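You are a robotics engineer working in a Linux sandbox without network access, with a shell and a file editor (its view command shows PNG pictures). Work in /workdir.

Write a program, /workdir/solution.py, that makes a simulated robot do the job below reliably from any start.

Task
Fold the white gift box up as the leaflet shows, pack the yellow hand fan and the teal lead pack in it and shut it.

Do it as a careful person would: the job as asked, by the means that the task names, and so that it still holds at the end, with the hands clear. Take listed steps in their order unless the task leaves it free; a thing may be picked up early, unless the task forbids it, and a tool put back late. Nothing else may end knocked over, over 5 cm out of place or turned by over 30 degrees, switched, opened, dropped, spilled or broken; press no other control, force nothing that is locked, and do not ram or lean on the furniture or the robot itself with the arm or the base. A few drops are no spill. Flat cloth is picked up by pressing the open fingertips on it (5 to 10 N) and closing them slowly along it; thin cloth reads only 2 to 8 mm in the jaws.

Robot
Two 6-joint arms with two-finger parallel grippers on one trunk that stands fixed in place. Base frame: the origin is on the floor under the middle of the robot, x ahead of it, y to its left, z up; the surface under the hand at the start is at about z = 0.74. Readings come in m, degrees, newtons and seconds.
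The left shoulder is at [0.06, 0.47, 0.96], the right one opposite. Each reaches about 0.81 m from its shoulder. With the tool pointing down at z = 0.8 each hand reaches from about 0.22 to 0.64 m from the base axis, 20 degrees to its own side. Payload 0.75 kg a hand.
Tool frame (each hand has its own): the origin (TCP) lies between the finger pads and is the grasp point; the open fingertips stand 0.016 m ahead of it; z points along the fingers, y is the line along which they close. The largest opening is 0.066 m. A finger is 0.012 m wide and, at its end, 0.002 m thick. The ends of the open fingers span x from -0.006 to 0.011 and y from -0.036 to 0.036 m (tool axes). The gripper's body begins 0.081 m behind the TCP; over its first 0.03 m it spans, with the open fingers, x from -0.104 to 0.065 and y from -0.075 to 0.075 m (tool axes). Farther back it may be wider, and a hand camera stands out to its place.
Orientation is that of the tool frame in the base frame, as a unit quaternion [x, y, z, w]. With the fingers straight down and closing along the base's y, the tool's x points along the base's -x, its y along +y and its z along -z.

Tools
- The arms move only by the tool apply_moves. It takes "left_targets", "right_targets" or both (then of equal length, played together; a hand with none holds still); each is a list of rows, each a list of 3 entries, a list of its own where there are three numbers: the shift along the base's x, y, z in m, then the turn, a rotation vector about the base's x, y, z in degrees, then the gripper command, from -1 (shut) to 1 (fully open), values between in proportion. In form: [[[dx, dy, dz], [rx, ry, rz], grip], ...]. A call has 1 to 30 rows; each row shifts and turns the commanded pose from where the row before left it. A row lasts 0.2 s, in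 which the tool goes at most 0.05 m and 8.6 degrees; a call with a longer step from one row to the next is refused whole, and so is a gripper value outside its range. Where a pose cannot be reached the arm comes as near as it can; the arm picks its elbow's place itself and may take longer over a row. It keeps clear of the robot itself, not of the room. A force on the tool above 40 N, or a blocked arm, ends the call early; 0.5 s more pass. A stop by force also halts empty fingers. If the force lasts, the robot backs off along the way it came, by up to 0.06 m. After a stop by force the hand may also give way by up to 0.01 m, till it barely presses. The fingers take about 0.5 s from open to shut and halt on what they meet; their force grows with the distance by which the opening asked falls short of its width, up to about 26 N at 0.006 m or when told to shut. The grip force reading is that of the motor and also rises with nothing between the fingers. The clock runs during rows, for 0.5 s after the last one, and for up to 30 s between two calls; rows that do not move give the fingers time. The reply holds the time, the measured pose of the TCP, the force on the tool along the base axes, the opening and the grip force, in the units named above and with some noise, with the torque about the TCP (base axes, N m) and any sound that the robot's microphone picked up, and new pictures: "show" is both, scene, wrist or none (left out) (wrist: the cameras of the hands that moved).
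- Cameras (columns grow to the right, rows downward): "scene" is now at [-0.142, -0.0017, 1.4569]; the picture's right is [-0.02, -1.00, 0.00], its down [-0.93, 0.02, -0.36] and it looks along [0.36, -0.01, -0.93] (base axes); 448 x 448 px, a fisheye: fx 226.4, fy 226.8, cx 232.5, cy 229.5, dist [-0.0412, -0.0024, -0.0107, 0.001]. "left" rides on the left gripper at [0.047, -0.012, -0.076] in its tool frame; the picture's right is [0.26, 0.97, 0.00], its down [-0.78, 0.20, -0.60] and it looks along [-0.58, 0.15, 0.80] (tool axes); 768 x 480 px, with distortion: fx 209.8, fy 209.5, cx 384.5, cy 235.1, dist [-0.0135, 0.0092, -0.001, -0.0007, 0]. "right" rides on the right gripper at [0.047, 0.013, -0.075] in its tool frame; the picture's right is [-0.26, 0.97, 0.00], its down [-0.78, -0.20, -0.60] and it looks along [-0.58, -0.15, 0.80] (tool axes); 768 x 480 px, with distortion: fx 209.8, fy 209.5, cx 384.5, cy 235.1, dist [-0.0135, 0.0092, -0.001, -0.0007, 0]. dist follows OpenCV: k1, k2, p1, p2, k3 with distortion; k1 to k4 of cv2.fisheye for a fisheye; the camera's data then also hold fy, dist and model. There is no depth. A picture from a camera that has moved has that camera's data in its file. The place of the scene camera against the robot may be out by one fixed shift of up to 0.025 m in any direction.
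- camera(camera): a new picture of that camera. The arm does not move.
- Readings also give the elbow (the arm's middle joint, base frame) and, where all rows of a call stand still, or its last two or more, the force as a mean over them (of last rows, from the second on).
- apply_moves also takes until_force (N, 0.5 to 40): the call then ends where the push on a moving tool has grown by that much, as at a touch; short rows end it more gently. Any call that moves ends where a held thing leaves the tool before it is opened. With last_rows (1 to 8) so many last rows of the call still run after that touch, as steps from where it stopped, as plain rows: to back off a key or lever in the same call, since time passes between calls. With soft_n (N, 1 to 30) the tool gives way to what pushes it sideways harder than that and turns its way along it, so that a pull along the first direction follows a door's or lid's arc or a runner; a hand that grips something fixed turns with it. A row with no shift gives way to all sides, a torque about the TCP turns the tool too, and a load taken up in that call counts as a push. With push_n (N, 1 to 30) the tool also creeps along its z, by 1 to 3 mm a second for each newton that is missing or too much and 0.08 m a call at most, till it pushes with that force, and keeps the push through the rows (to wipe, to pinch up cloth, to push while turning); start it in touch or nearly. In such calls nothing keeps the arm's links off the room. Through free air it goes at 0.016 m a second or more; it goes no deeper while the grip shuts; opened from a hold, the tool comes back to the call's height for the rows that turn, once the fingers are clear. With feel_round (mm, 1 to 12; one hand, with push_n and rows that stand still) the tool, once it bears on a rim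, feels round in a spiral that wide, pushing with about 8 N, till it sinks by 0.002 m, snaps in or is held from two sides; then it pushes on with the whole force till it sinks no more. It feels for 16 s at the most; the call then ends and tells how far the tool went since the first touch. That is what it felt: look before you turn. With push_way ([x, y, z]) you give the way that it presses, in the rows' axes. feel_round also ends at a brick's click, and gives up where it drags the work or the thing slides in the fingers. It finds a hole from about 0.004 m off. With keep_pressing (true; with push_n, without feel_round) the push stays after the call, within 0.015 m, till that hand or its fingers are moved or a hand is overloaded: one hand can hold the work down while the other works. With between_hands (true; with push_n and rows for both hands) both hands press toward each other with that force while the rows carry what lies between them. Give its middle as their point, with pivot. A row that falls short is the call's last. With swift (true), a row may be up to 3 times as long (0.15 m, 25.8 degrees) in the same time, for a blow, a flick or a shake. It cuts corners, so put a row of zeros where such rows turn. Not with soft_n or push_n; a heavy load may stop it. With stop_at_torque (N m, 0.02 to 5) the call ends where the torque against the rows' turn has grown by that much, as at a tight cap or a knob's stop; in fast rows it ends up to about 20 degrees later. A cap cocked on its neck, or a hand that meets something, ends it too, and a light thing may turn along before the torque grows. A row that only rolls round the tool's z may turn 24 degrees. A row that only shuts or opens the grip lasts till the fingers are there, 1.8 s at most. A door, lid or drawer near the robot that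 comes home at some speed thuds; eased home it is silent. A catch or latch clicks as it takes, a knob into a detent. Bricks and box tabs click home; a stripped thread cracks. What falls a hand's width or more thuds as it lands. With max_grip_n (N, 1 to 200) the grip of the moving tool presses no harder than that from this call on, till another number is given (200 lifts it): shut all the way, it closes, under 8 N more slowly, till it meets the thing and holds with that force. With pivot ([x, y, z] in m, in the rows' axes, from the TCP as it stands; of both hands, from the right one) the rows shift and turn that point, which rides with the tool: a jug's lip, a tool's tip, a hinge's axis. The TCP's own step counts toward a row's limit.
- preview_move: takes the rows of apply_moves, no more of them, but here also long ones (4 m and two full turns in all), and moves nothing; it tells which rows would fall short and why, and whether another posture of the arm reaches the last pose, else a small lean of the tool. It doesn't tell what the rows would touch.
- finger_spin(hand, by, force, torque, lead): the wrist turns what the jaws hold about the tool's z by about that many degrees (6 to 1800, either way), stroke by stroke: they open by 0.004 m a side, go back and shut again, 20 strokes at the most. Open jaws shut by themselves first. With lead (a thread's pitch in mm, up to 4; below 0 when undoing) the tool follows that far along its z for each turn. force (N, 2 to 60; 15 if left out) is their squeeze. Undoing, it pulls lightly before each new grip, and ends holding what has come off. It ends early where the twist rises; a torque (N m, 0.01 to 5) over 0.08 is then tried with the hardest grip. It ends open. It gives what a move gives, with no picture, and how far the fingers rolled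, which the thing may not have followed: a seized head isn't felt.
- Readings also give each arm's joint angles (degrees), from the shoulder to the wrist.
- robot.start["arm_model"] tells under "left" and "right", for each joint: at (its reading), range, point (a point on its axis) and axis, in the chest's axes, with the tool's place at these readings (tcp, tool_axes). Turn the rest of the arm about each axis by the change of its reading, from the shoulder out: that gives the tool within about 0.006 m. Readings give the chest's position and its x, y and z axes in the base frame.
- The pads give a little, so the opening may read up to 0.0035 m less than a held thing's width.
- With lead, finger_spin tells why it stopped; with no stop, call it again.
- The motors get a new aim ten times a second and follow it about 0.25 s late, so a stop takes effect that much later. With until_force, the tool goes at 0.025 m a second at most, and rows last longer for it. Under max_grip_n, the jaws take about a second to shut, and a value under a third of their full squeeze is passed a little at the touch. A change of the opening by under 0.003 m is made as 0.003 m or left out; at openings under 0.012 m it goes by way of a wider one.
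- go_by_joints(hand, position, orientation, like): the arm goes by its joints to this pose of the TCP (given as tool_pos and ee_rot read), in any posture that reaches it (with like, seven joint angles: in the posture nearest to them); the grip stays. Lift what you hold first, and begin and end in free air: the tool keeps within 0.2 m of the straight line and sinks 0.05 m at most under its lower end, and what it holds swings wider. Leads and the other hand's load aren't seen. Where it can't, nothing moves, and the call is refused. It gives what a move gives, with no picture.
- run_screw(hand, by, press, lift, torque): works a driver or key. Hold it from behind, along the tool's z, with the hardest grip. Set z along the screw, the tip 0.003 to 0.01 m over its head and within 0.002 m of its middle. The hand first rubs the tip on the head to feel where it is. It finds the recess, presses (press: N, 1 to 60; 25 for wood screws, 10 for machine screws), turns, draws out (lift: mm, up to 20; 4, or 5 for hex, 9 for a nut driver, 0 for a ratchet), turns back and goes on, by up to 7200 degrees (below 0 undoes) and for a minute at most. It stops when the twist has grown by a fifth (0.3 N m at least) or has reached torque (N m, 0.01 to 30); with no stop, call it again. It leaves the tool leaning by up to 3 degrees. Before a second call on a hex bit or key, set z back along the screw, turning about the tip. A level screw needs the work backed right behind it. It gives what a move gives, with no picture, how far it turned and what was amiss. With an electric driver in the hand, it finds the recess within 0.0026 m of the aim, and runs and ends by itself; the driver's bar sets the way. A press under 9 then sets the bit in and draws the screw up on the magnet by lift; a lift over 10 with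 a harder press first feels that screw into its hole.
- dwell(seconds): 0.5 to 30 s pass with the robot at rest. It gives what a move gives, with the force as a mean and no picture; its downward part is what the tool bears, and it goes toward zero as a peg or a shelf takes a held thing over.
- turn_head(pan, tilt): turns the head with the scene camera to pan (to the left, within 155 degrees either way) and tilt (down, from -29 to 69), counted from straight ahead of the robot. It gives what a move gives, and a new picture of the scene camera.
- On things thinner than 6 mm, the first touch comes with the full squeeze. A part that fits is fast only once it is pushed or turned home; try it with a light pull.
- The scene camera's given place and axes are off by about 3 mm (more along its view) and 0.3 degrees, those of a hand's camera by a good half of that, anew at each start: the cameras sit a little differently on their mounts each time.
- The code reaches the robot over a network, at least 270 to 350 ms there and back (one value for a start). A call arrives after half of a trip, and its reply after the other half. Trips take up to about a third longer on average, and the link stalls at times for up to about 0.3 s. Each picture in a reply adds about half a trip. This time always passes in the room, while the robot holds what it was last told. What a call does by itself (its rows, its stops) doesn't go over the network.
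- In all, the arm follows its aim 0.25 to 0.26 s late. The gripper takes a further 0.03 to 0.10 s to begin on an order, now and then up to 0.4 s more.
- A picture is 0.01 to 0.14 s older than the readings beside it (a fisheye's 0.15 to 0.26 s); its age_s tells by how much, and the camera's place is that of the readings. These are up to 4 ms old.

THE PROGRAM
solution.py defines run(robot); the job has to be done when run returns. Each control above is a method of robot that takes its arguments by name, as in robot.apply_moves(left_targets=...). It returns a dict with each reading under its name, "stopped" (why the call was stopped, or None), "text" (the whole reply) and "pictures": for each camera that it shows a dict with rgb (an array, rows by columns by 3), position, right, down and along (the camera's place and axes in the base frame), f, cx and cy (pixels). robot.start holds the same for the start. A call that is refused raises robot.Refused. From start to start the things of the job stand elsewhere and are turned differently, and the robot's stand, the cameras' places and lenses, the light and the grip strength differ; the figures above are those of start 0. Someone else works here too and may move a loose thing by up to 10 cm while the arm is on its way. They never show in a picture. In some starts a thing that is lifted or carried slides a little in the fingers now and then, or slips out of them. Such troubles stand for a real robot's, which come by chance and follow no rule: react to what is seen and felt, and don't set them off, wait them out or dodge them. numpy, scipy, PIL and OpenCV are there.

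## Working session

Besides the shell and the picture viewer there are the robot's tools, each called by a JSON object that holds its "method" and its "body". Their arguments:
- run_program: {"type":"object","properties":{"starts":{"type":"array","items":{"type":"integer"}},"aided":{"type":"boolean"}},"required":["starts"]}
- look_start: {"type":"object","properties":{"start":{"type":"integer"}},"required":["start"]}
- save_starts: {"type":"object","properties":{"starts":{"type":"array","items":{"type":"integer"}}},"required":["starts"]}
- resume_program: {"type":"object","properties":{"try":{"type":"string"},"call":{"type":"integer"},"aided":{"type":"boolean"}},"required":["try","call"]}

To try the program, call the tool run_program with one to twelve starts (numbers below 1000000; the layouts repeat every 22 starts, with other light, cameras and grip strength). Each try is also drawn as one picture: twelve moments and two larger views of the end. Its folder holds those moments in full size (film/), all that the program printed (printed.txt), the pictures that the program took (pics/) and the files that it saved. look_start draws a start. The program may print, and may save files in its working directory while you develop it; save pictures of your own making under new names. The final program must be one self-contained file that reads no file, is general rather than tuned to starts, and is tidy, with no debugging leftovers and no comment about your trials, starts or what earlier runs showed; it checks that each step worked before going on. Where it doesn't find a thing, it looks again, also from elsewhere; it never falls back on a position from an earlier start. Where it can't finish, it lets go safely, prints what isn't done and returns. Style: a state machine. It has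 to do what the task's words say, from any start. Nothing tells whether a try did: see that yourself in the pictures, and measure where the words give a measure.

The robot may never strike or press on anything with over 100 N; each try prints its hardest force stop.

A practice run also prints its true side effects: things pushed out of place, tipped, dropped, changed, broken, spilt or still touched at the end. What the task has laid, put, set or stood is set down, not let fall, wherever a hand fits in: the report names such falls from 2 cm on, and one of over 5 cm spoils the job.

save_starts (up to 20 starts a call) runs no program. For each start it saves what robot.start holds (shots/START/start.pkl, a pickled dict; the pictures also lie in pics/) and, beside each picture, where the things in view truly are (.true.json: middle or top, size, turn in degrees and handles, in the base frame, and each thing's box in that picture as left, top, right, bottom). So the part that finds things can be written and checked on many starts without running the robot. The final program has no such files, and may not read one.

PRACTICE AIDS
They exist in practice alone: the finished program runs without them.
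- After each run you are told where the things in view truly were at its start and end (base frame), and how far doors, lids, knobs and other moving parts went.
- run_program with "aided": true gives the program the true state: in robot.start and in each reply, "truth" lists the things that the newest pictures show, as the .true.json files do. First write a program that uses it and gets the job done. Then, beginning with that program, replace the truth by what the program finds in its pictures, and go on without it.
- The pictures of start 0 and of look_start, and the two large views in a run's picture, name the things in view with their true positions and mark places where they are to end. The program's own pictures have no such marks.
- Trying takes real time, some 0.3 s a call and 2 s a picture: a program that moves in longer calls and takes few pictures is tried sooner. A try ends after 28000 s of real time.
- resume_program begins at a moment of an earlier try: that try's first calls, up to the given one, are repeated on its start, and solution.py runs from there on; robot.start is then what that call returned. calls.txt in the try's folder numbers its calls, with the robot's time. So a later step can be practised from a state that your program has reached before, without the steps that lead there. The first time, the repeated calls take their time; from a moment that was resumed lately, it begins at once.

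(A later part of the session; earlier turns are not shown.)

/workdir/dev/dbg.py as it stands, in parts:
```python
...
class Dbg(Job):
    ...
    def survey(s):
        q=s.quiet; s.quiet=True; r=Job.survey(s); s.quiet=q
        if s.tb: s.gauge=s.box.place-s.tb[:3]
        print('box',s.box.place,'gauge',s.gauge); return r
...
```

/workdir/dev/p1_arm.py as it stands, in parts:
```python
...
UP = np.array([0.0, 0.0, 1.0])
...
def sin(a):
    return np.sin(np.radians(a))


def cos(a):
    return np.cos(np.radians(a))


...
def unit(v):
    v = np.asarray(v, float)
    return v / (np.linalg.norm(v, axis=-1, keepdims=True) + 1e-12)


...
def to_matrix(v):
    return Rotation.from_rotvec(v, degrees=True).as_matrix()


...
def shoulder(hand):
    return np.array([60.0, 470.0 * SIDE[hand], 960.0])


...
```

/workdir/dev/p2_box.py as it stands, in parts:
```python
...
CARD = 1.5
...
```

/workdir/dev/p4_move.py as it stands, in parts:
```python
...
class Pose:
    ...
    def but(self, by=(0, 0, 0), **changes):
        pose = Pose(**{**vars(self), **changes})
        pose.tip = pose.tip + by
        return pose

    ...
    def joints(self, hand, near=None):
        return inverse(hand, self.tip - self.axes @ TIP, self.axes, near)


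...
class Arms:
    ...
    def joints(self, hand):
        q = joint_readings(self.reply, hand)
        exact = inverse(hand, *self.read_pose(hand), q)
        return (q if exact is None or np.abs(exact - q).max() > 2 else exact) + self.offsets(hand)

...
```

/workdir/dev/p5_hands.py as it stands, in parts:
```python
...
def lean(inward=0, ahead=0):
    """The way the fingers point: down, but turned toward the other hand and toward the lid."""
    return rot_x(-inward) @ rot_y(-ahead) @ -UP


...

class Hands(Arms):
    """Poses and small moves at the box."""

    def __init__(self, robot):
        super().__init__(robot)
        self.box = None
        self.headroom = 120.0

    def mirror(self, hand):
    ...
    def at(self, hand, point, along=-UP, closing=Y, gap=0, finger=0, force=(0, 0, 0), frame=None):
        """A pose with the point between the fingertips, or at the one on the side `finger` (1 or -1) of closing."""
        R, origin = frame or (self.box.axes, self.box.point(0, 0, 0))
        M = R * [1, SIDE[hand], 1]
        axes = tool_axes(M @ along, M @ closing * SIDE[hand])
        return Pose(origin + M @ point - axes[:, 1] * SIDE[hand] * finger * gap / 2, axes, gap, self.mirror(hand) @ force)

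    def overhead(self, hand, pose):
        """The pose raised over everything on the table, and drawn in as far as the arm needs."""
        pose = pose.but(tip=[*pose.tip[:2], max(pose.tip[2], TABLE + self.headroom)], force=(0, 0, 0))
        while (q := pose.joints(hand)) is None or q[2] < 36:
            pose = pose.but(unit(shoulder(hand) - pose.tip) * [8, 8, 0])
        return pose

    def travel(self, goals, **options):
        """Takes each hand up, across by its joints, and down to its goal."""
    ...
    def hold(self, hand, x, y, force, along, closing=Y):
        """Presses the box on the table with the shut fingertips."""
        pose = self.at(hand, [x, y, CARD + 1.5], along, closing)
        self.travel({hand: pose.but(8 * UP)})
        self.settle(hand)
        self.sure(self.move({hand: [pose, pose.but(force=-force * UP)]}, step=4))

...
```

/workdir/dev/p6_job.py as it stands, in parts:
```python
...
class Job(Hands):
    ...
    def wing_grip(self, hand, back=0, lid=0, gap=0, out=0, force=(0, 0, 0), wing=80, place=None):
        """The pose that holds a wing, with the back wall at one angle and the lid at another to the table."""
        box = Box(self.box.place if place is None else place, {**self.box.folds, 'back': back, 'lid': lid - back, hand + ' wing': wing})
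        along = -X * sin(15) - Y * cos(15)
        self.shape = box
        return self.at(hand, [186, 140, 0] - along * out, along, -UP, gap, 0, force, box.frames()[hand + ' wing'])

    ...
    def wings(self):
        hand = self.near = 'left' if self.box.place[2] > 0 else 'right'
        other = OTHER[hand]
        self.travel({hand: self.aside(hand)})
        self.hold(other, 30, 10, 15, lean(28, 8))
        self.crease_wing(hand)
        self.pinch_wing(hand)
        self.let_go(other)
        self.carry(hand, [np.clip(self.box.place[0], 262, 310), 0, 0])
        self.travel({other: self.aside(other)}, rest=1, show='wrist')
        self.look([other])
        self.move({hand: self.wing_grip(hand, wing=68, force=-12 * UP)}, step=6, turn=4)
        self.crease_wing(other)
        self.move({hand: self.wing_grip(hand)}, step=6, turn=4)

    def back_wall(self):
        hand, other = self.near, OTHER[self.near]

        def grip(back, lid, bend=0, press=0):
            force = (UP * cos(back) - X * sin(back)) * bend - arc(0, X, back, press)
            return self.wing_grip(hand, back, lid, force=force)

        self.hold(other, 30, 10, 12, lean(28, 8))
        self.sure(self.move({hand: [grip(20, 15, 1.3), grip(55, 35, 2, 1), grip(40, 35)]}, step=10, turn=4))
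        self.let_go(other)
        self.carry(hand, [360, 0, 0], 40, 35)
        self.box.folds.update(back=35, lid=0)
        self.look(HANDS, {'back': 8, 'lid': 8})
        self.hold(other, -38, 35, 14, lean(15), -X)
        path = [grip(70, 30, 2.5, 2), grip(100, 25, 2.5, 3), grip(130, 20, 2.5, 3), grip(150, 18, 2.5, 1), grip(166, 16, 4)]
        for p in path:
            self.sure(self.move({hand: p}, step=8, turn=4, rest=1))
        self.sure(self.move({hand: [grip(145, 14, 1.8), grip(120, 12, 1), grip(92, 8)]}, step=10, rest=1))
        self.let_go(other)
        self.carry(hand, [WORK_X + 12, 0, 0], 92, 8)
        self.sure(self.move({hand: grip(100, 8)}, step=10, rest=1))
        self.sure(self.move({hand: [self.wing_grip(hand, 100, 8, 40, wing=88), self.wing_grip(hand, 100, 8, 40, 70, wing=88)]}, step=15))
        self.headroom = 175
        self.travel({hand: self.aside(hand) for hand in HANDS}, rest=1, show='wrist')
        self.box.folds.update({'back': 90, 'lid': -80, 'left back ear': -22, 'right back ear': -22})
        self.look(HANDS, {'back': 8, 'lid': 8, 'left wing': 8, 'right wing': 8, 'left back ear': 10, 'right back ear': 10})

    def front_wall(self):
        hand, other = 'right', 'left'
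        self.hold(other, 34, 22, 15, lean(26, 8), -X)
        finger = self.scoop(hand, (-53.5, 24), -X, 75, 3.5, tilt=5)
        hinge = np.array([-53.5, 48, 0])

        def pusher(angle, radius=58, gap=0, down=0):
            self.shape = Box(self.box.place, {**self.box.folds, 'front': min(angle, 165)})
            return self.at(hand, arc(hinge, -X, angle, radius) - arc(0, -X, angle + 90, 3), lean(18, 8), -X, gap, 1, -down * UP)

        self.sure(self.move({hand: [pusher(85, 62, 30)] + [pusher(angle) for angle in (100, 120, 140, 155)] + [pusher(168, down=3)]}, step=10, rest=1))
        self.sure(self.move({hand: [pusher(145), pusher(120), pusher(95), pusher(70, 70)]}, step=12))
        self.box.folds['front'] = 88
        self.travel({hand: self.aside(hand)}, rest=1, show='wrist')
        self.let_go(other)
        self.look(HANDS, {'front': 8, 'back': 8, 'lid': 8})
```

```bash
cd /workdir/dev; cat dry.py viewer.py x4.py x5.py state.py ov.py; cat ../mk
```

```text
"""dry.py x,y,yaw|all step,step [eyes] [moves] : kinematic dry run, reports reach and clearance, draws the end pose of moves"""
import sys,os
exec(open(os.path.dirname(os.path.abspath(__file__))+'/viewer.py').read().split("if __name__")[0])
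for f in('p5_hands','p6_job','dbg')+tuple(os.environ.get('X','').split()): exec(open(f'{D}/{f}.py').read())
LAY=[(365,-142,-29),(305,-15,-31),(312,18,4),(331,29,-7),(338,-105,30),(341,78,-24),(259,34,-14),(337,9,-9),(296,-35,-16),(299,-58,-15),(323,2,-30),(291,80,13),(318,58,-6),(332,-47,0),(254,22,5),(297,-46,2),(283,-63,-4),(281,18,-10),(287,-13,-6),(329,-56,24),(282,-70,-24),(286,-5,-23)]
class Dry(Job):
    def __init__(s,place):
        s.box=Box(place); s.ims=[]; s.t=0; s.n=0; s.eyes=''; s.only=None; s.headroom=120; s.shape=None; s.mute=False; s.near='right'
        s.goal={h:Pose([310,SIDE[h]*130+np.clip(place[1],-60,60),850],rot_x(-SIDE[h]*30)@rot_z(-SIDE[h]*50)@tool_axes(-UP,Y),66) for h in HANDS}; s.q={h:s.goal[h].joints(h) for h in HANDS}
        s.reply={'text':'click','stopped':None}
    def pose(s,h): return s.goal[h]
    def settle(s,*a): pass
    def gap(s,h): return max(s.goal[h].gap,1)
    def felt(s,h): return s.goal[h].force
    def call(s,*a,**k): pass
    def look(s,*a,**k): return dict.fromkeys(NAMES,50)
    def move(s,paths,step=30,turn=7,rest=0,**k):
        tag=caller(); s.n+=1; W={}; free='travel' in tag or 'let_go' in tag
        paths={h:p if isinstance(p,list) else [p] for h,p in paths.items()}
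        B=box_solids(s.shape if s.shape and not free else s.box)
        for i in range(max(map(len,paths.values()))):
            legs={h:(s.goal[h],p[min(i,len(p)-1)]) for h,p in paths.items()}
            n=1+int(max(max(np.linalg.norm(b.tip-a.tip)/step,np.linalg.norm(to_vector(b.axes@a.axes.T))/turn) for a,b in legs.values())); s.t+=n*.2
            for j in range(1,n+1):
                for h,(a,b) in legs.items():
                    s.goal[h]=a.toward(b,j/n); q=s.goal[h].joints(h,s.q[h])
                    if q is None: W[h+' UNREACH']=s.goal[h].tip; continue
                    if (q<JOINT_MIN).any() or (q>JOINT_MAX).any() or np.abs(q-s.q[h]).max()>60: W[h+' LIMIT']=q.round()
                    if q[4]<15: W[h+' singular']=min(W.get(h+' singular',99),round(q[4]))
                    if q[2]<30: W[h+' stretched']=round(q[2])
                    s.q[h]=q
                if (j==n or j%3==0) and not s.mute:
                    S={h:hand_solids(s.goal[h],h) for h in HANDS}
                    hits=[('L'+a,'R'+b,d) for a,b,d in near(S['left'],S['right'],24)]
                    for h in paths:
                        hits+=[(h[0]+a,b,d) for a,b,d in near(S[h],ROOM,22) if not(b=='table' and(a[0]=='f' or d>12))]
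                        if free: hits+=[(h[0]+a,b,d) for a,b,d in near(S[h],B,3) if not(a[0]=='f' and b=='floor')]
                    for a,b,d in hits: W[a+'/'+b]=min(W.get(a+'/'+b,99),d)
        s.t+=0.9+rest*.2
        for h in HANDS if not s.mute else():
            for a,b,d in near(hand_solids(s.goal[h],h),B,5):
                if a[0]!='f' or a=='fore' or (d<.01 and os.environ.get('F')): W[h[0]+a+'/'+b]=d
        if W and not s.mute: print(' ',s.n,tag,str(W).replace("'",'').replace('array',''))
        if(s.only is None and not free) or s.n in(s.only or()): s.ims+=[draw(s.shape if s.shape and not free else s.box,s.goal,s.box.axes@EYES[e],text='%d %s'%(s.n,tag),size=(260,240),scale=.6) for e in s.eyes if not s.mute]
        if free: s.shape=None
        return True
if __name__=='__main__':
    a=sys.argv[1]
    for place in LAY if a=='all' else [LAY[int(i)] for i in a.split(',')]:
        m=Dry(place); m.eyes=sys.argv[3] if len(sys.argv)>3 else ''; print(LAY.index(place),place)
        if len(sys.argv)>4: m.only=list(map(int,sys.argv[4:]))
        for step in sys.argv[2].split(','): m.mute=step[0]=='_'; eval('m.'+step.lstrip('_').replace(';',',')+('' if step[-1]==')' else '()'))
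    print('time',round(m.t))
    if m.ims: sheet(m.ims,5 if len(m.eyes)==1 else 6 if len(m.eyes)==3 else 4)
import os,pickle,sys
D=os.path.dirname(os.path.abspath(__file__))
if 'Pose' not in globals():
    for f in('p1_arm','p2_box','p3_see','p4_move'): exec(open(f'{D}/{f}.py').read())
from scipy.spatial import ConvexHull
def cub(x,y,z): return np.array([[a,b,c] for a in x for b in y for c in z],float)
def parts(gap):
    P={}
    for s in(1,-1):
        P['f%+d'%s]=np.vstack([cub((-3.5,8.5),(0,2),(16,)),cub((-32,32),(5,26),(-50,)),cub((-25,25),(5,22),(-78,))])*[1,s,1]+[0,s*gap/2,0]
    P['rail']=cub((-33,28),(-75,75),(-78,-101)); P['cam']=cub((28,65),(-25,25),(-72,-95)); P['d405']=cub((-104,-33),(-22,22),(-88,-135)); P['body']=cub((-30,30),(-30,30),(-101,-200))
    return P
def hand_solids(pose,hand=None):
    p=pose.tip-pose.axes@TIP; S={k:v@pose.axes.T+p for k,v in parts(pose.gap).items()}
    if hand:
        q=pose.joints(hand,np.array([50,30,90,0,60,0]))
        if q is not None:
            e,w,R,ax=chain(hand,q); c=cub((-25,25),(-25,25),(-25,25)); S['fore']=np.vstack([c+e,c+w])
    return S
def box_solids(box):
    return {n:np.vstack([np.c_[PANELS[n][3],np.full(len(PANELS[n][3]),z)] for z in(-.75,.75)])@R.T+t for n,(R,t) in box.frames().items()}
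def dist(A,B):
    """GJK-like (Frank-Wolfe) distance between convex point sets; 0 when they overlap"""
    x=A.mean(0)-B.mean(0); S=[]
    from scipy.optimize import nnls
    for i in range(30):
        s=A[np.argmin(A@x)]-B[np.argmax(B@x)]
        if x@x-x@s<1e-2*max(np.linalg.norm(x),1e-3): break
        S.append(s); M=np.array(S).T; w,_=nnls(np.vstack([M,np.full(len(S),1e4)]),np.r_[0,0,0,1e4]); x=M@w/w.sum(); S=[a for a,b in zip(S,w) if b>0]
        if x@x<1e-4: return 0.
    return float(np.linalg.norm(x))
def near(A,B,lim=6):
    out=[]
    for a,P in A.items():
        for b,Q in B.items():
            if ((P.min(0)-Q.max(0)>lim)|(Q.min(0)-P.max(0)>lim)).any(): continue
            d=dist(P,Q)
            if d<lim: out.append((a,b,round(d,1)))
    return out
ROOM={'table':cub((100,800),(-700,700),(700,740)),'plate':cub((-100,180),(-600,600),(810,830))}
def draw(box,poses,eye,centre=None,size=(330,300),scale=0.8,text=''):
    eye=unit(eye); r=unit(np.cross(UP if abs(eye[2])<.99 else [1,0,0],eye)); u=np.cross(eye,r); c=box.point(20,0,80) if centre is None else centre
    im=np.full((size[1],size[0],3),(60,110,60),np.uint8); Z=np.full(im.shape[:2],-1e9)
    S=[(v,(255,255,255) if 'ear' not in n and 'wing' not in n else (200,220,255)) for n,v in box_solids(box).items()]+[(cub((100,180),(-300,300),(810,830)),(60,60,60))]
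    for h,p in poses.items(): S+=[(v,((230,120,90) if h=='left' else (90,120,230)) if k[0]=='f' and k!='fore' else (130,130,140)) for k,v in hand_solids(p,h).items()]
    for v,col in S:
        H=ConvexHull(v,qhull_options='QJ'); q=np.c_[size[0]/2+(v-c)@r*scale,size[1]/2-(v-c)@u*scale,(v-c)@eye]
        for t,e in zip(H.simplices,H.equations):
            if e[:3]@eye<=1e-3: continue
            m=np.zeros(im.shape[:2],np.uint8); cv2.fillConvexPoly(m,np.round(q[t,:2]*8).astype(np.int32),1,shift=3); yy,xx=np.nonzero(m)
            if not len(yy): continue
            try: k=np.linalg.solve(np.c_[q[t,:2],np.ones(3)],q[t,2])
            except Exception: continue
            z=np.clip(k[0]*xx+k[1]*yy+k[2],q[t,2].min(),q[t,2].max()); ok=z>Z[yy,xx]; Z[yy[ok],xx[ok]]=z[ok]
            im[yy[ok],xx[ok]]=np.array(col)*(0.62+0.38*(e[:3]@unit(eye+0.7*u+0.4*r)))
    cv2.putText(im,text,(3,12),0,.4,(255,255,0)); return im
def sheet(ims,cols,name='/workdir/v.png'):
    ims=ims+[np.zeros_like(ims[0])]*(-len(ims)%cols)
    cv2.imwrite(name,np.vstack([np.hstack(ims[i:i+cols]) for i in range(0,len(ims),cols)])[...,::-1])
def logged(l):
    r=l['r']; P={}
    for h in HANDS:
        p,R=forward(h,joint_readings(r,h)+l['error'][h][:6]); P[h]=Pose(p+R@TIP,R,r[h+'_width']*1000)
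    b=Box(np.array(l['tb'][:3],float)+l.get('gauge',0),{n:l['tf'].get(n,0) for n in FOLDS}); return b,P
EYES={'f':[-1,0,0.001],'l':[0,1,0.001],'r':[0,-1,0.001],'t':[0,0,1],'a':[-1,0.8,0.8],'b':[-1,-0.8,0.8],'c':[0.6,1,0.7],'k':[1,0,0.001]}
if __name__=='__main__':
    import glob
    L=pickle.load(open(sorted(glob.glob(f'/workdir/runs/{sys.argv[1]}*'))[-1]+'/log.pkl','rb')); ims=[]
    for a in sys.argv[3:]:
        for i in (range(*map(int,a.split(':'))) if ':' in a else [int(a)]):
            l=[l for k,l in enumerate(L) if l.get('n',k+1)==i][0]; b,P=logged(l)
            ims+=[draw(b,P,b.axes@EYES[e],text='%d %s'%(i,l['tag'])) for e in sys.argv[2]]
    sheet(ims,4 if len(sys.argv[2])!=3 else 3)
def zfold(m,h='right',x1=None,x2=385):
    b=m.box; o=OTHER[h]
    press(m,o,30,10,16,lean(28,8))
    scoop(m,h,(190,110),(0,1,0),65.5,80,N=3); follow(m)
    def G(a,lid,gap=0,w=45,out=0,psi=15,C=0,load=.75,B=None):
        d=np.array([-sin(psi),-cos(psi),0]); N=load*(spring(232,a)-spring(220,lid-a))/0.075
        B=folded(B or b,h,back=a,lid=lid-a,wing=w); m.shape=B
        return on(B,h,'wing',np.array([180,134,0])-d*out,d,(0,0,-1),gap,0,N*np.array([-sin(a),0,cos(a)])-C*np.array([cos(a),0,sin(a)]))
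    m.move({h:[G(0,0,30,w=42,out=75),G(0,0,30,w=42)]},step=15,tag='in',show='wrist')
    m.move({h:[G(0,0,0)]},tag='pinch',rest=2)
    if m.gap(h)<.4 and hasattr(m,'log'): return
    m.move({h:[G(20,15),G(50,30,C=1),G(35,30,load=0)]},step=10,turn=4,tag='raise',rest=1)
    unpress(m,o,(0,60,120))
    T=np.array([x1 or 340,0,0])
    m.move({h:[G(35,30,load=0,B=Box(b.place+(T-b.place)*t)) for t in np.linspace(0,1,5)],o:at(Box(T),o,[30,140,130],lean(20,0),(.6,1,0),66)},step=10,turn=3,tag='carry',rest=1,show='wrist')
    b.place[:]=T; b.folds.update({h+' wing':45,'back':35,'lid':-5}); look(m,HANDS,{'back':5,'lid':5})
    press(m,o,-15,0,16,lean(20,12))
    for a,l,C in((70,35,3),(95,37,6),(108,38,9)): m.move({h:G(a,l,C=C)},step=8,turn=4,tag='z%d'%a,rest=1)
    unpress(m,o,(-20,40,110)); m.move({o:m.goal[o].but([-10,SIDE[o]*210,40],gap=66)},show='wrist')
    for a,l,C in((130,45,7),(148,50,4),(163,50,2)): m.move({h:G(a,l,C=C)},step=8,turn=4,tag='z%d'%a,rest=1)
    m.move({h:[G(140,43,C=3,load=.5),G(115,36,C=3,load=.25),G(88,28,load=0)]},step=10,tag='back',rest=1)
    b.place[:]=x2,0,0
    m.move({h:G(88,28,load=0)},step=10,tag='carry',rest=1)
    m.move({h:[G(88,28,40,load=0),G(88,28,40,load=0,out=80)]},step=15,tag='release',rest=3,show='both')
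    b.folds.update(back=88,lid=-59); look(m,HANDS,{'back':5,'lid':8,h+' wing':10,'left back ear':20,'right back ear':20})
def side(m,h='left'):
    b=m.box; press(m,OTHER[h],0,15,15,lean(26,0))
    scoop(m,h,(0,198),(0,1,0),73.5,80,N=3.5); follow(m)
    def G(o,i,gap=0,r=50,tool=None,finger=0,off=0,force=(0,0,0),t=None):
        t=(o+i)/2 if t is None else t; p=np.array([0,118.2+75.1*cos(o)+4.7*cos(t)+r*cos(i)+off*sin(i),.75+75.1*sin(o)+4.7*sin(t)+r*sin(i)-off*cos(i)]); a=i if tool is None else tool
        m.shape=folded(b,h,outer=o,top=t-o,inner=i-t)
        return at(b,h,p,[0,-cos(a),-sin(a)],[0,sin(a),-cos(a)],gap,finger,force)
    m.move({h:[G(0,40,36,r=110),G(0,40,36)]},step=15,tag='in',show='wrist')
    m.move({h:G(0,42)},tag='pinch',rest=3)
    if m.gap(h)<.4 and hasattr(m,'log'): return
    for o,i in((20,55),(50,75),(90,100)): m.move({h:G(o,i)},step=10,turn=4,tag='lift%d'%o,rest=1)
    m.move({h:[G(65,92),G(42,82)]},step=10,turn=4,tag='ease',rest=1)
    m.move({h:[G(42,82,30),G(42,82,30,r=95),G(42,82,66,r=95,tool=45,finger=-1,off=40),G(42,82,66,r=48,tool=45,finger=-1,off=30)]},step=15,tag='regrip',rest=2,show='both')
    for o,i,t,g in((62,122,48,66),(78,160,55,66),(85,185,62,64),(88,205,72,58),(89,228,84,44),(90,250,89,25),(90,263,90,13),(90,270,90,7)):
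        m.move({h:G(o,i,g,r=48 if i<200 else 44,tool=t,finger=-1,off=1)},step=8,turn=4,tag='roll%d'%i,rest=2,show='both')
    m.move({h:m.goal[h].but(gap=4)},tag='squeeze',rest=3,show='both')
    m.move({h:[m.goal[h].but(gap=50),m.goal[h].but([0,0,80],gap=50)]},step=10,tag='release',rest=8,show='both')
def body(m):
    b=survey(m)
    {341:zfold,259:zfold,287:side}[m.tb[0]](m)
def lift(m,h,hinge,out,L,a1,N,tilt,fast,name):
    b=m.box; o=np.array(out,float); H=np.array([*hinge,0.]); c=o
    def A(a,r,f=0): return at(b,h,H+o*r*cos(a)+UP*r*sin(a),-o*sin(tilt)-UP*cos(tilt),c,66,1,f*(-o*cos(a)-UP*sin(a)))
    P=A(0,L+3.5)
    m.move({h:[above(m,h),P.but([0,0,110]),P.but([0,0,8])]},tag='app'); m.settle(h)
    m.move({h:[P,P.but(force=[0,0,-5])]},step=4,tag='land')
    H=H+UP*(m.pose(h).tip[2]-P.tip[2])
    P=A(0,L,N); path=[P.but(force=P.force-UP*f) for f in(5,2.5)]+[A(a,L,N) for a in([0,3]+list(np.arange(3+fast,a1,fast))+[a1])]
    m.move({h:path},step=30,tag='rise',show='wrist')
    g=lambda:' '.join('%.0f'%m.tf.get(h+' '+n,-99) for n in name); s=g(); e=(m.pose(h).tip-m.goal[h].tip)@b.axes*[1,SIDE[h],1]; f=m.felt(h)@b.axes
    m.move({h:[A(a1,L),A(a1,L+25)]},step=8,tag='release',rest=1,show='wrist')
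    print(h,name[-1],'end',s,'rest',g(),'e',e,'felt',f,m.tb)
def body(m):
    b=survey(m); m.quiet=m.mute=True
    N,tilt,fast={312:(3.5,5,3.5),287:(3.5,5,12),296:(3.5,-3,12),286:(5,12,12)}[m.tb[0]]; print(N,tilt,fast)
    for h in HANDS:
        o=OTHER[h]; m.move({h:above(m,h).but([0,SIDE[h]*100,30])}); press(m,o,30,10,16,lean(26,0))
        lift(m,h,(0,198),(0,1,0),73.5,70,N,tilt,fast,['outer','top','inner']); follow(m)
        lift(m,h,(190,110),(0,1,0),65.5,70,N*.85,tilt,fast,['wing']); follow(m)
        unpress(m,o,(0,150,130))
import sys,pickle,glob,base64
L=pickle.load(open(sorted(glob.glob(f'/workdir/runs/{sys.argv[1]}*'))[-1]+'/log.pkl','rb'))
l=[l for l in L if l['n']==int(sys.argv[2])][0]
open('/workdir/dev/st.py','w').write('STATE=(%r,%d)\n'%(base64.b64encode(l['state']),l['n'])); print(l['tag'],l['r']['time_s'])
"""ov.py RUN n[:hand].. : wrist picture of call n with the model drawn in (gauge-corrected truth)"""
import sys,glob
exec(open('/workdir/dev/viewer.py').read().split("if __name__")[0])
L=pickle.load(open(sorted(glob.glob(f'/workdir/runs/{sys.argv[1]}*'))[-1]+'/log.pkl','rb')); ims=[]
for a in sys.argv[2:]:
    n,_,c=a.partition(':'); l=[l for l in L if l['n']==int(n)][0]
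    for h in l['r']['pictures']:
        if c and h[0]!=c[0]: continue
        v=View(h,l['r']); v.locate(l['error'][h]); st=pickle.loads(l['state']); b=Box(**st['box']) if 'own' in c or l['tb'] is None else logged(l)[0]
        im=(255*(l['r']['pictures'][h]['rgb']/255)**.75).astype(np.uint8); k=2 if 'z' not in c else 4; im=cv2.resize(im,None,fx=k,fy=k,interpolation=cv2.INTER_CUBIC)
        if 'raw' not in c:
          for p in model_edges(v,b.frames())[2]: cv2.circle(im,tuple(np.round((p+.5)*k-.5).astype(int)),1,(255,0,0),-1)
        if h=='scene': im=cv2.resize(im[70*k:270*k,72*k:392*k],(768,480))
        else:
            im=im[::-1,::-1]
            im=cv2.resize(im,(768,480),interpolation=cv2.INTER_AREA) if 'z' not in c else cv2.resize(im[130*k:370*k,192*k:576*k],(768,480),interpolation=cv2.INTER_AREA)
        im=im.copy(); cv2.putText(im,f"{n} {h} {l['tag']}",(3,14),0,.5,(255,255,0)); ims.append(im)
sheet(ims,min(2,len(ims)))
#!/bin/bash
cd /workdir/dev; cat "$@" > ../solution.py; python3 -m py_compile ../solution.py
```

View /workdir/start0/pics/000_scene.png

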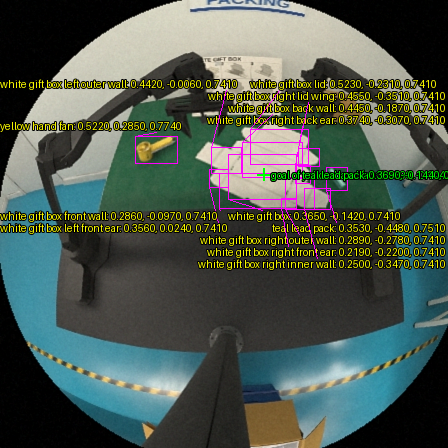

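```bash
cd /workdir/dev; python3 - <<'E'
import re
s=open('p5_hands.py').read()
s=s.replace("""        pose = self.at(hand, [x, y, CARD + 1.5], along, closing)
        self.travel(""","""        pose = self.at(hand, [x, y, CARD + 1.5], along, closing)
        while stretched(hand, pose):
            pose = pose.but(axes=to_matrix(2 * unit(np.cross(UP, shoulder(hand) - pose.tip))) @ pose.axes)
        self.travel(""")
s=s.replace("""        while (q := pose.joints(hand)) is None or q[2] < 36:
""","""        while stretched(hand, pose):
""")
s=s.replace('''class Hands(Arms):''','''def stretched(hand, pose):
    q = pose.joints(hand)
    return q is None or q[2] < 34


class Hands(Arms):''')
open('p5_hands.py','w').write(s)
s=open('p6_job.py').read()
s=s.replace("[np.clip(self.box.place[0], 262, 310), 0, 0]","[285, 0, 0]")
s=s.replace("along = -X * sin(15) - Y * cos(15)","along = -X * sin(6) - Y * cos(6)")
s=s.replace("self.wing_grip(hand, 100, 8, 40, 70, wing=88)","self.wing_grip(hand, 100, 8, 40, 42, wing=88)")
s=s.replace("self.hold(other, 34, 22, 15, lean(26, 8), -X)","self.hold(other, 31, 36, 15, lean(10), -X)")
s=s.replace("(-53.5, 24), -X","(-53.5, 55), -X").replace("[-53.5, 48, 0]","[-53.5, 78, 0]").replace("lean(18, 8), -X, gap","lean(10, 8), -X, gap")
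open('p6_job.py','w').write(s)
E
cd ..; python3 dev/dry.py 0,2,4,5,14 wings,back_wall,front_wall
```

```text
0 (365, -142, -29)
  3 hold<wings {left LIMIT: ([55., 71., 38., 35., 42.,  1.])}
  12 let_go<wings {left LIMIT: ([55., 71., 38., 35., 42.,  1.])}
  25 hold<back_wall {left singular: 14}
  27 let_go<back_wall {left singular: 14}
  44 travel<hold {lf-1/back: 0.0, lf-1/lid: 0.0, ld405/left wing: 3.1}
  45 hold<front_wall {lrail/lid: 3.6, ld405/left wing: 1.8}
  46 travel<scoop {lrail/lid: 3.6, ld405/left wing: 1.8}
  47 scoop<front_wall {lrail/lid: 3.6, ld405/left wing: 1.8}
  48 scoop<front_wall {lrail/lid: 3.6, ld405/left wing: 1.8}
  49 scoop<front_wall {lrail/lid: 3.6, ld405/left wing: 1.8}
  50 front_wall {Lcam/Rcam: 23.6, lrail/lid: 3.6, ld405/left wing: 1.8, rrail/right wing: 0.0}
  51 front_wall {lrail/lid: 3.6, ld405/left wing: 1.8}
  52 travel<front_wall {lrail/lid: 3.6, ld405/left wing: 1.8}
  53 let_go<front_wall {lf-1/back: 0.0, lf-1/lid: 0.0, ld405/left wing: 1.8}
2 (312, 18, 4)
  25 hold<back_wall {right singular: 14}
  27 let_go<back_wall {right singular: 14}
  44 travel<hold {lf-1/back: 0.0, lf-1/lid: 0.0, ld405/left wing: 3.1}
  45 hold<front_wall {lrail/lid: 3.6, ld405/left wing: 1.8}
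  46 travel<scoop {lrail/lid: 3.6, ld405/left wing: 1.8}
  47 scoop<front_wall {lrail/lid: 3.6, ld405/left wing: 1.8}
  48 scoop<front_wall {lrail/lid: 3.6, ld405/left wing: 1.8}
  49 scoop<front_wall {lrail/lid: 3.6, ld405/left wing: 1.8}
  50 front_wall {Lcam/Rcam: 23.6, lrail/lid: 3.6, ld405/left wing: 1.8, rrail/right wing: 0.0}
  51 front_wall {lrail/lid: 3.6, ld405/left wing: 1.8}
  52 travel<front_wall {lrail/lid: 3.6, ld405/left wing: 1.8}
  53 let_go<front_wall {lf-1/back: 0.0, lf-1/lid: 0.0, ld405/left wing: 1.8}
4 (338, -105, 30)
  25 hold<back_wall {right singular: 14}
  27 let_go<back_wall {right singular: 14}
  44 travel<hold {lf-1/back: 0.0, lf-1/lid: 0.0, ld405/left wing: 3.1}
  45 hold<front_wall {lrail/lid: 3.6, ld405/left wing: 1.8}
  46 travel<scoop {lrail/lid: 3.6, ld405/left wing: 1.8}
  47 scoop<front_wall {lrail/lid: 3.6, ld405/left wing: 1.8}
  48 scoop<front_wall {lrail/lid: 3.6, ld405/left wing: 1.8}
  49 scoop<front_wall {lrail/lid: 3.6, ld405/left wing: 1.8}
  50 front_wall {Lcam/Rcam: 23.6, lrail/lid: 3.6, ld405/left wing: 1.8, rrail/right wing: 0.0}
  51 front_wall {lrail/lid: 3.6, ld405/left wing: 1.8}
  52 travel<front_wall {lrail/lid: 3.6, ld405/left wing: 1.8}
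  53 let_go<front_wall {lf-1/back: 0.0, lf-1/lid: 0.0, ld405/left wing: 1.8}
5 (341, 78, -24)
  25 hold<back_wall {left singular: 14}
  27 let_go<back_wall {left singular: 14}
  44 travel<hold {lf-1/back: 0.0, lf-1/lid: 0.0, ld405/left wing: 3.1}
  45 hold<front_wall {lrail/lid: 3.6, ld405/left wing: 1.8}
  46 travel<scoop {lrail/lid: 3.6, ld405/left wing: 1.8}
  47 scoop<front_wall {lrail/lid: 3.6, ld405/left wing: 1.8}
  48 scoop<front_wall {lrail/lid: 3.6, ld405/left wing: 1.8}
  49 scoop<front_wall {lrail/lid: 3.6, ld405/left wing: 1.8}
  50 front_wall {Lcam/Rcam: 23.6, lrail/lid: 3.6, ld405/left wing: 1.8, rrail/right wing: 0.0}
  51 front_wall {lrail/lid: 3.6, ld405/left wing: 1.8}
  52 travel<front_wall {lrail/lid: 3.6, ld405/left wing: 1.8}
  53 let_go<front_wall {lf-1/back: 0.0, lf-1/lid: 0.0, ld405/left wing: 1.8}
14 (254, 22, 5)
  25 hold<back_wall {right singular: 14}
  27 let_go<back_wall {right singular: 14}
  44 travel<hold {lf-1/back: 0.0, lf-1/lid: 0.0, ld405/left wing: 3.1}
  45 hold<front_wall {lrail/lid: 3.6, ld405/left wing: 1.8}
  46 travel<scoop {lrail/lid: 3.6, ld405/left wing: 1.8}
  47 scoop<front_wall {lrail/lid: 3.6, ld405/left wing: 1.8}
  48 scoop<front_wall {lrail/lid: 3.6, ld405/left wing: 1.8}
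  49 scoop<front_wall {lrail/lid: 3.6, ld405/left wing: 1.8}
  50 front_wall {Lcam/Rcam: 23.6, lrail/lid: 3.6, ld405/left wing: 1.8, rrail/right wing: 0.0}
  51 front_wall {lrail/lid: 3.6, ld405/left wing: 1.8}
  52 travel<front_wall {lrail/lid: 3.6, ld405/left wing: 1.8}
  53 let_go<front_wall {lf-1/back: 0.0, lf-1/lid: 0.0, ld405/left wing: 1.8}
time 145
```

```bash
cd /workdir/dev; python3 - <<'E'
s=open('p5_hands.py').read()
s=s.replace("return q is None or q[2] < 34","return q is None or q[2] < 34 or q[1] > 66")
open('p5_hands.py','w').write(s)
s=open('p6_job.py').read()
s=s.replace("self.hold(other, 31, 36, 15, lean(10), -X)","self.hold(other, 30, 36, 15, lean(10, 3), -X)")
s=s.replace("""        self.hold(other, 30, 10, 12, lean(28, 8))
        self.sure""","""        self.hold(other, 30, 10, 12, lean(22, 4))
        self.sure""")
s=s.replace("grip(130, 20, 2.5, 3), grip(150, 18, 2.5, 1), grip(166, 16, 4)","grip(130, 17, 2.5, 3), grip(150, 12, 2.5, 1), grip(166, 6, 4)")
s=s.replace("grip(145, 14, 1.8), grip(120, 12, 1), grip(92, 8)","grip(145, 5, 1.8), grip(120, 3, 1), grip(92, 0)")
s=s.replace("92, 8)","92, 0)").replace("100, 8","100, 0").replace("'lid': -80","'lid': -90")
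open('p6_job.py','w').write(s)
E
cat > b1.py <<'E'
def body(m):
    m.survey(); m.wings(); m.back_wall(); m.front_wall()
E
cd ..; python3 dev/dry.py 0,4 wings,back_wall,front_wall; ./mk p1_arm.py p2_box.py p3_see.py p4_move.py p5_hands.py p6_job.py dbg.py b1.py
```

```text
0 (365, -142, -29)
  3 hold<wings {lrail/table: 7.7}
  12 let_go<wings {lrail/table: 7.7}
  42 back_wall {right stretched: 24}
  44 travel<hold {lf-1/back: 0.2, lf-1/lid: 1.0}
  50 front_wall {Lcam/Rcam: 23.4, rrail/right wing: 4.2}
  53 let_go<front_wall {lf-1/back: 0.2, lf-1/lid: 1.1}
4 (338, -105, 30)
  42 back_wall {left stretched: 24}
  44 travel<hold {lf-1/back: 0.2, lf-1/lid: 1.0}
  50 front_wall {Lcam/Rcam: 23.4, rrail/right wing: 4.2}
  53 let_go<front_wall {lf-1/back: 0.2, lf-1/lid: 1.1}
time 147
```

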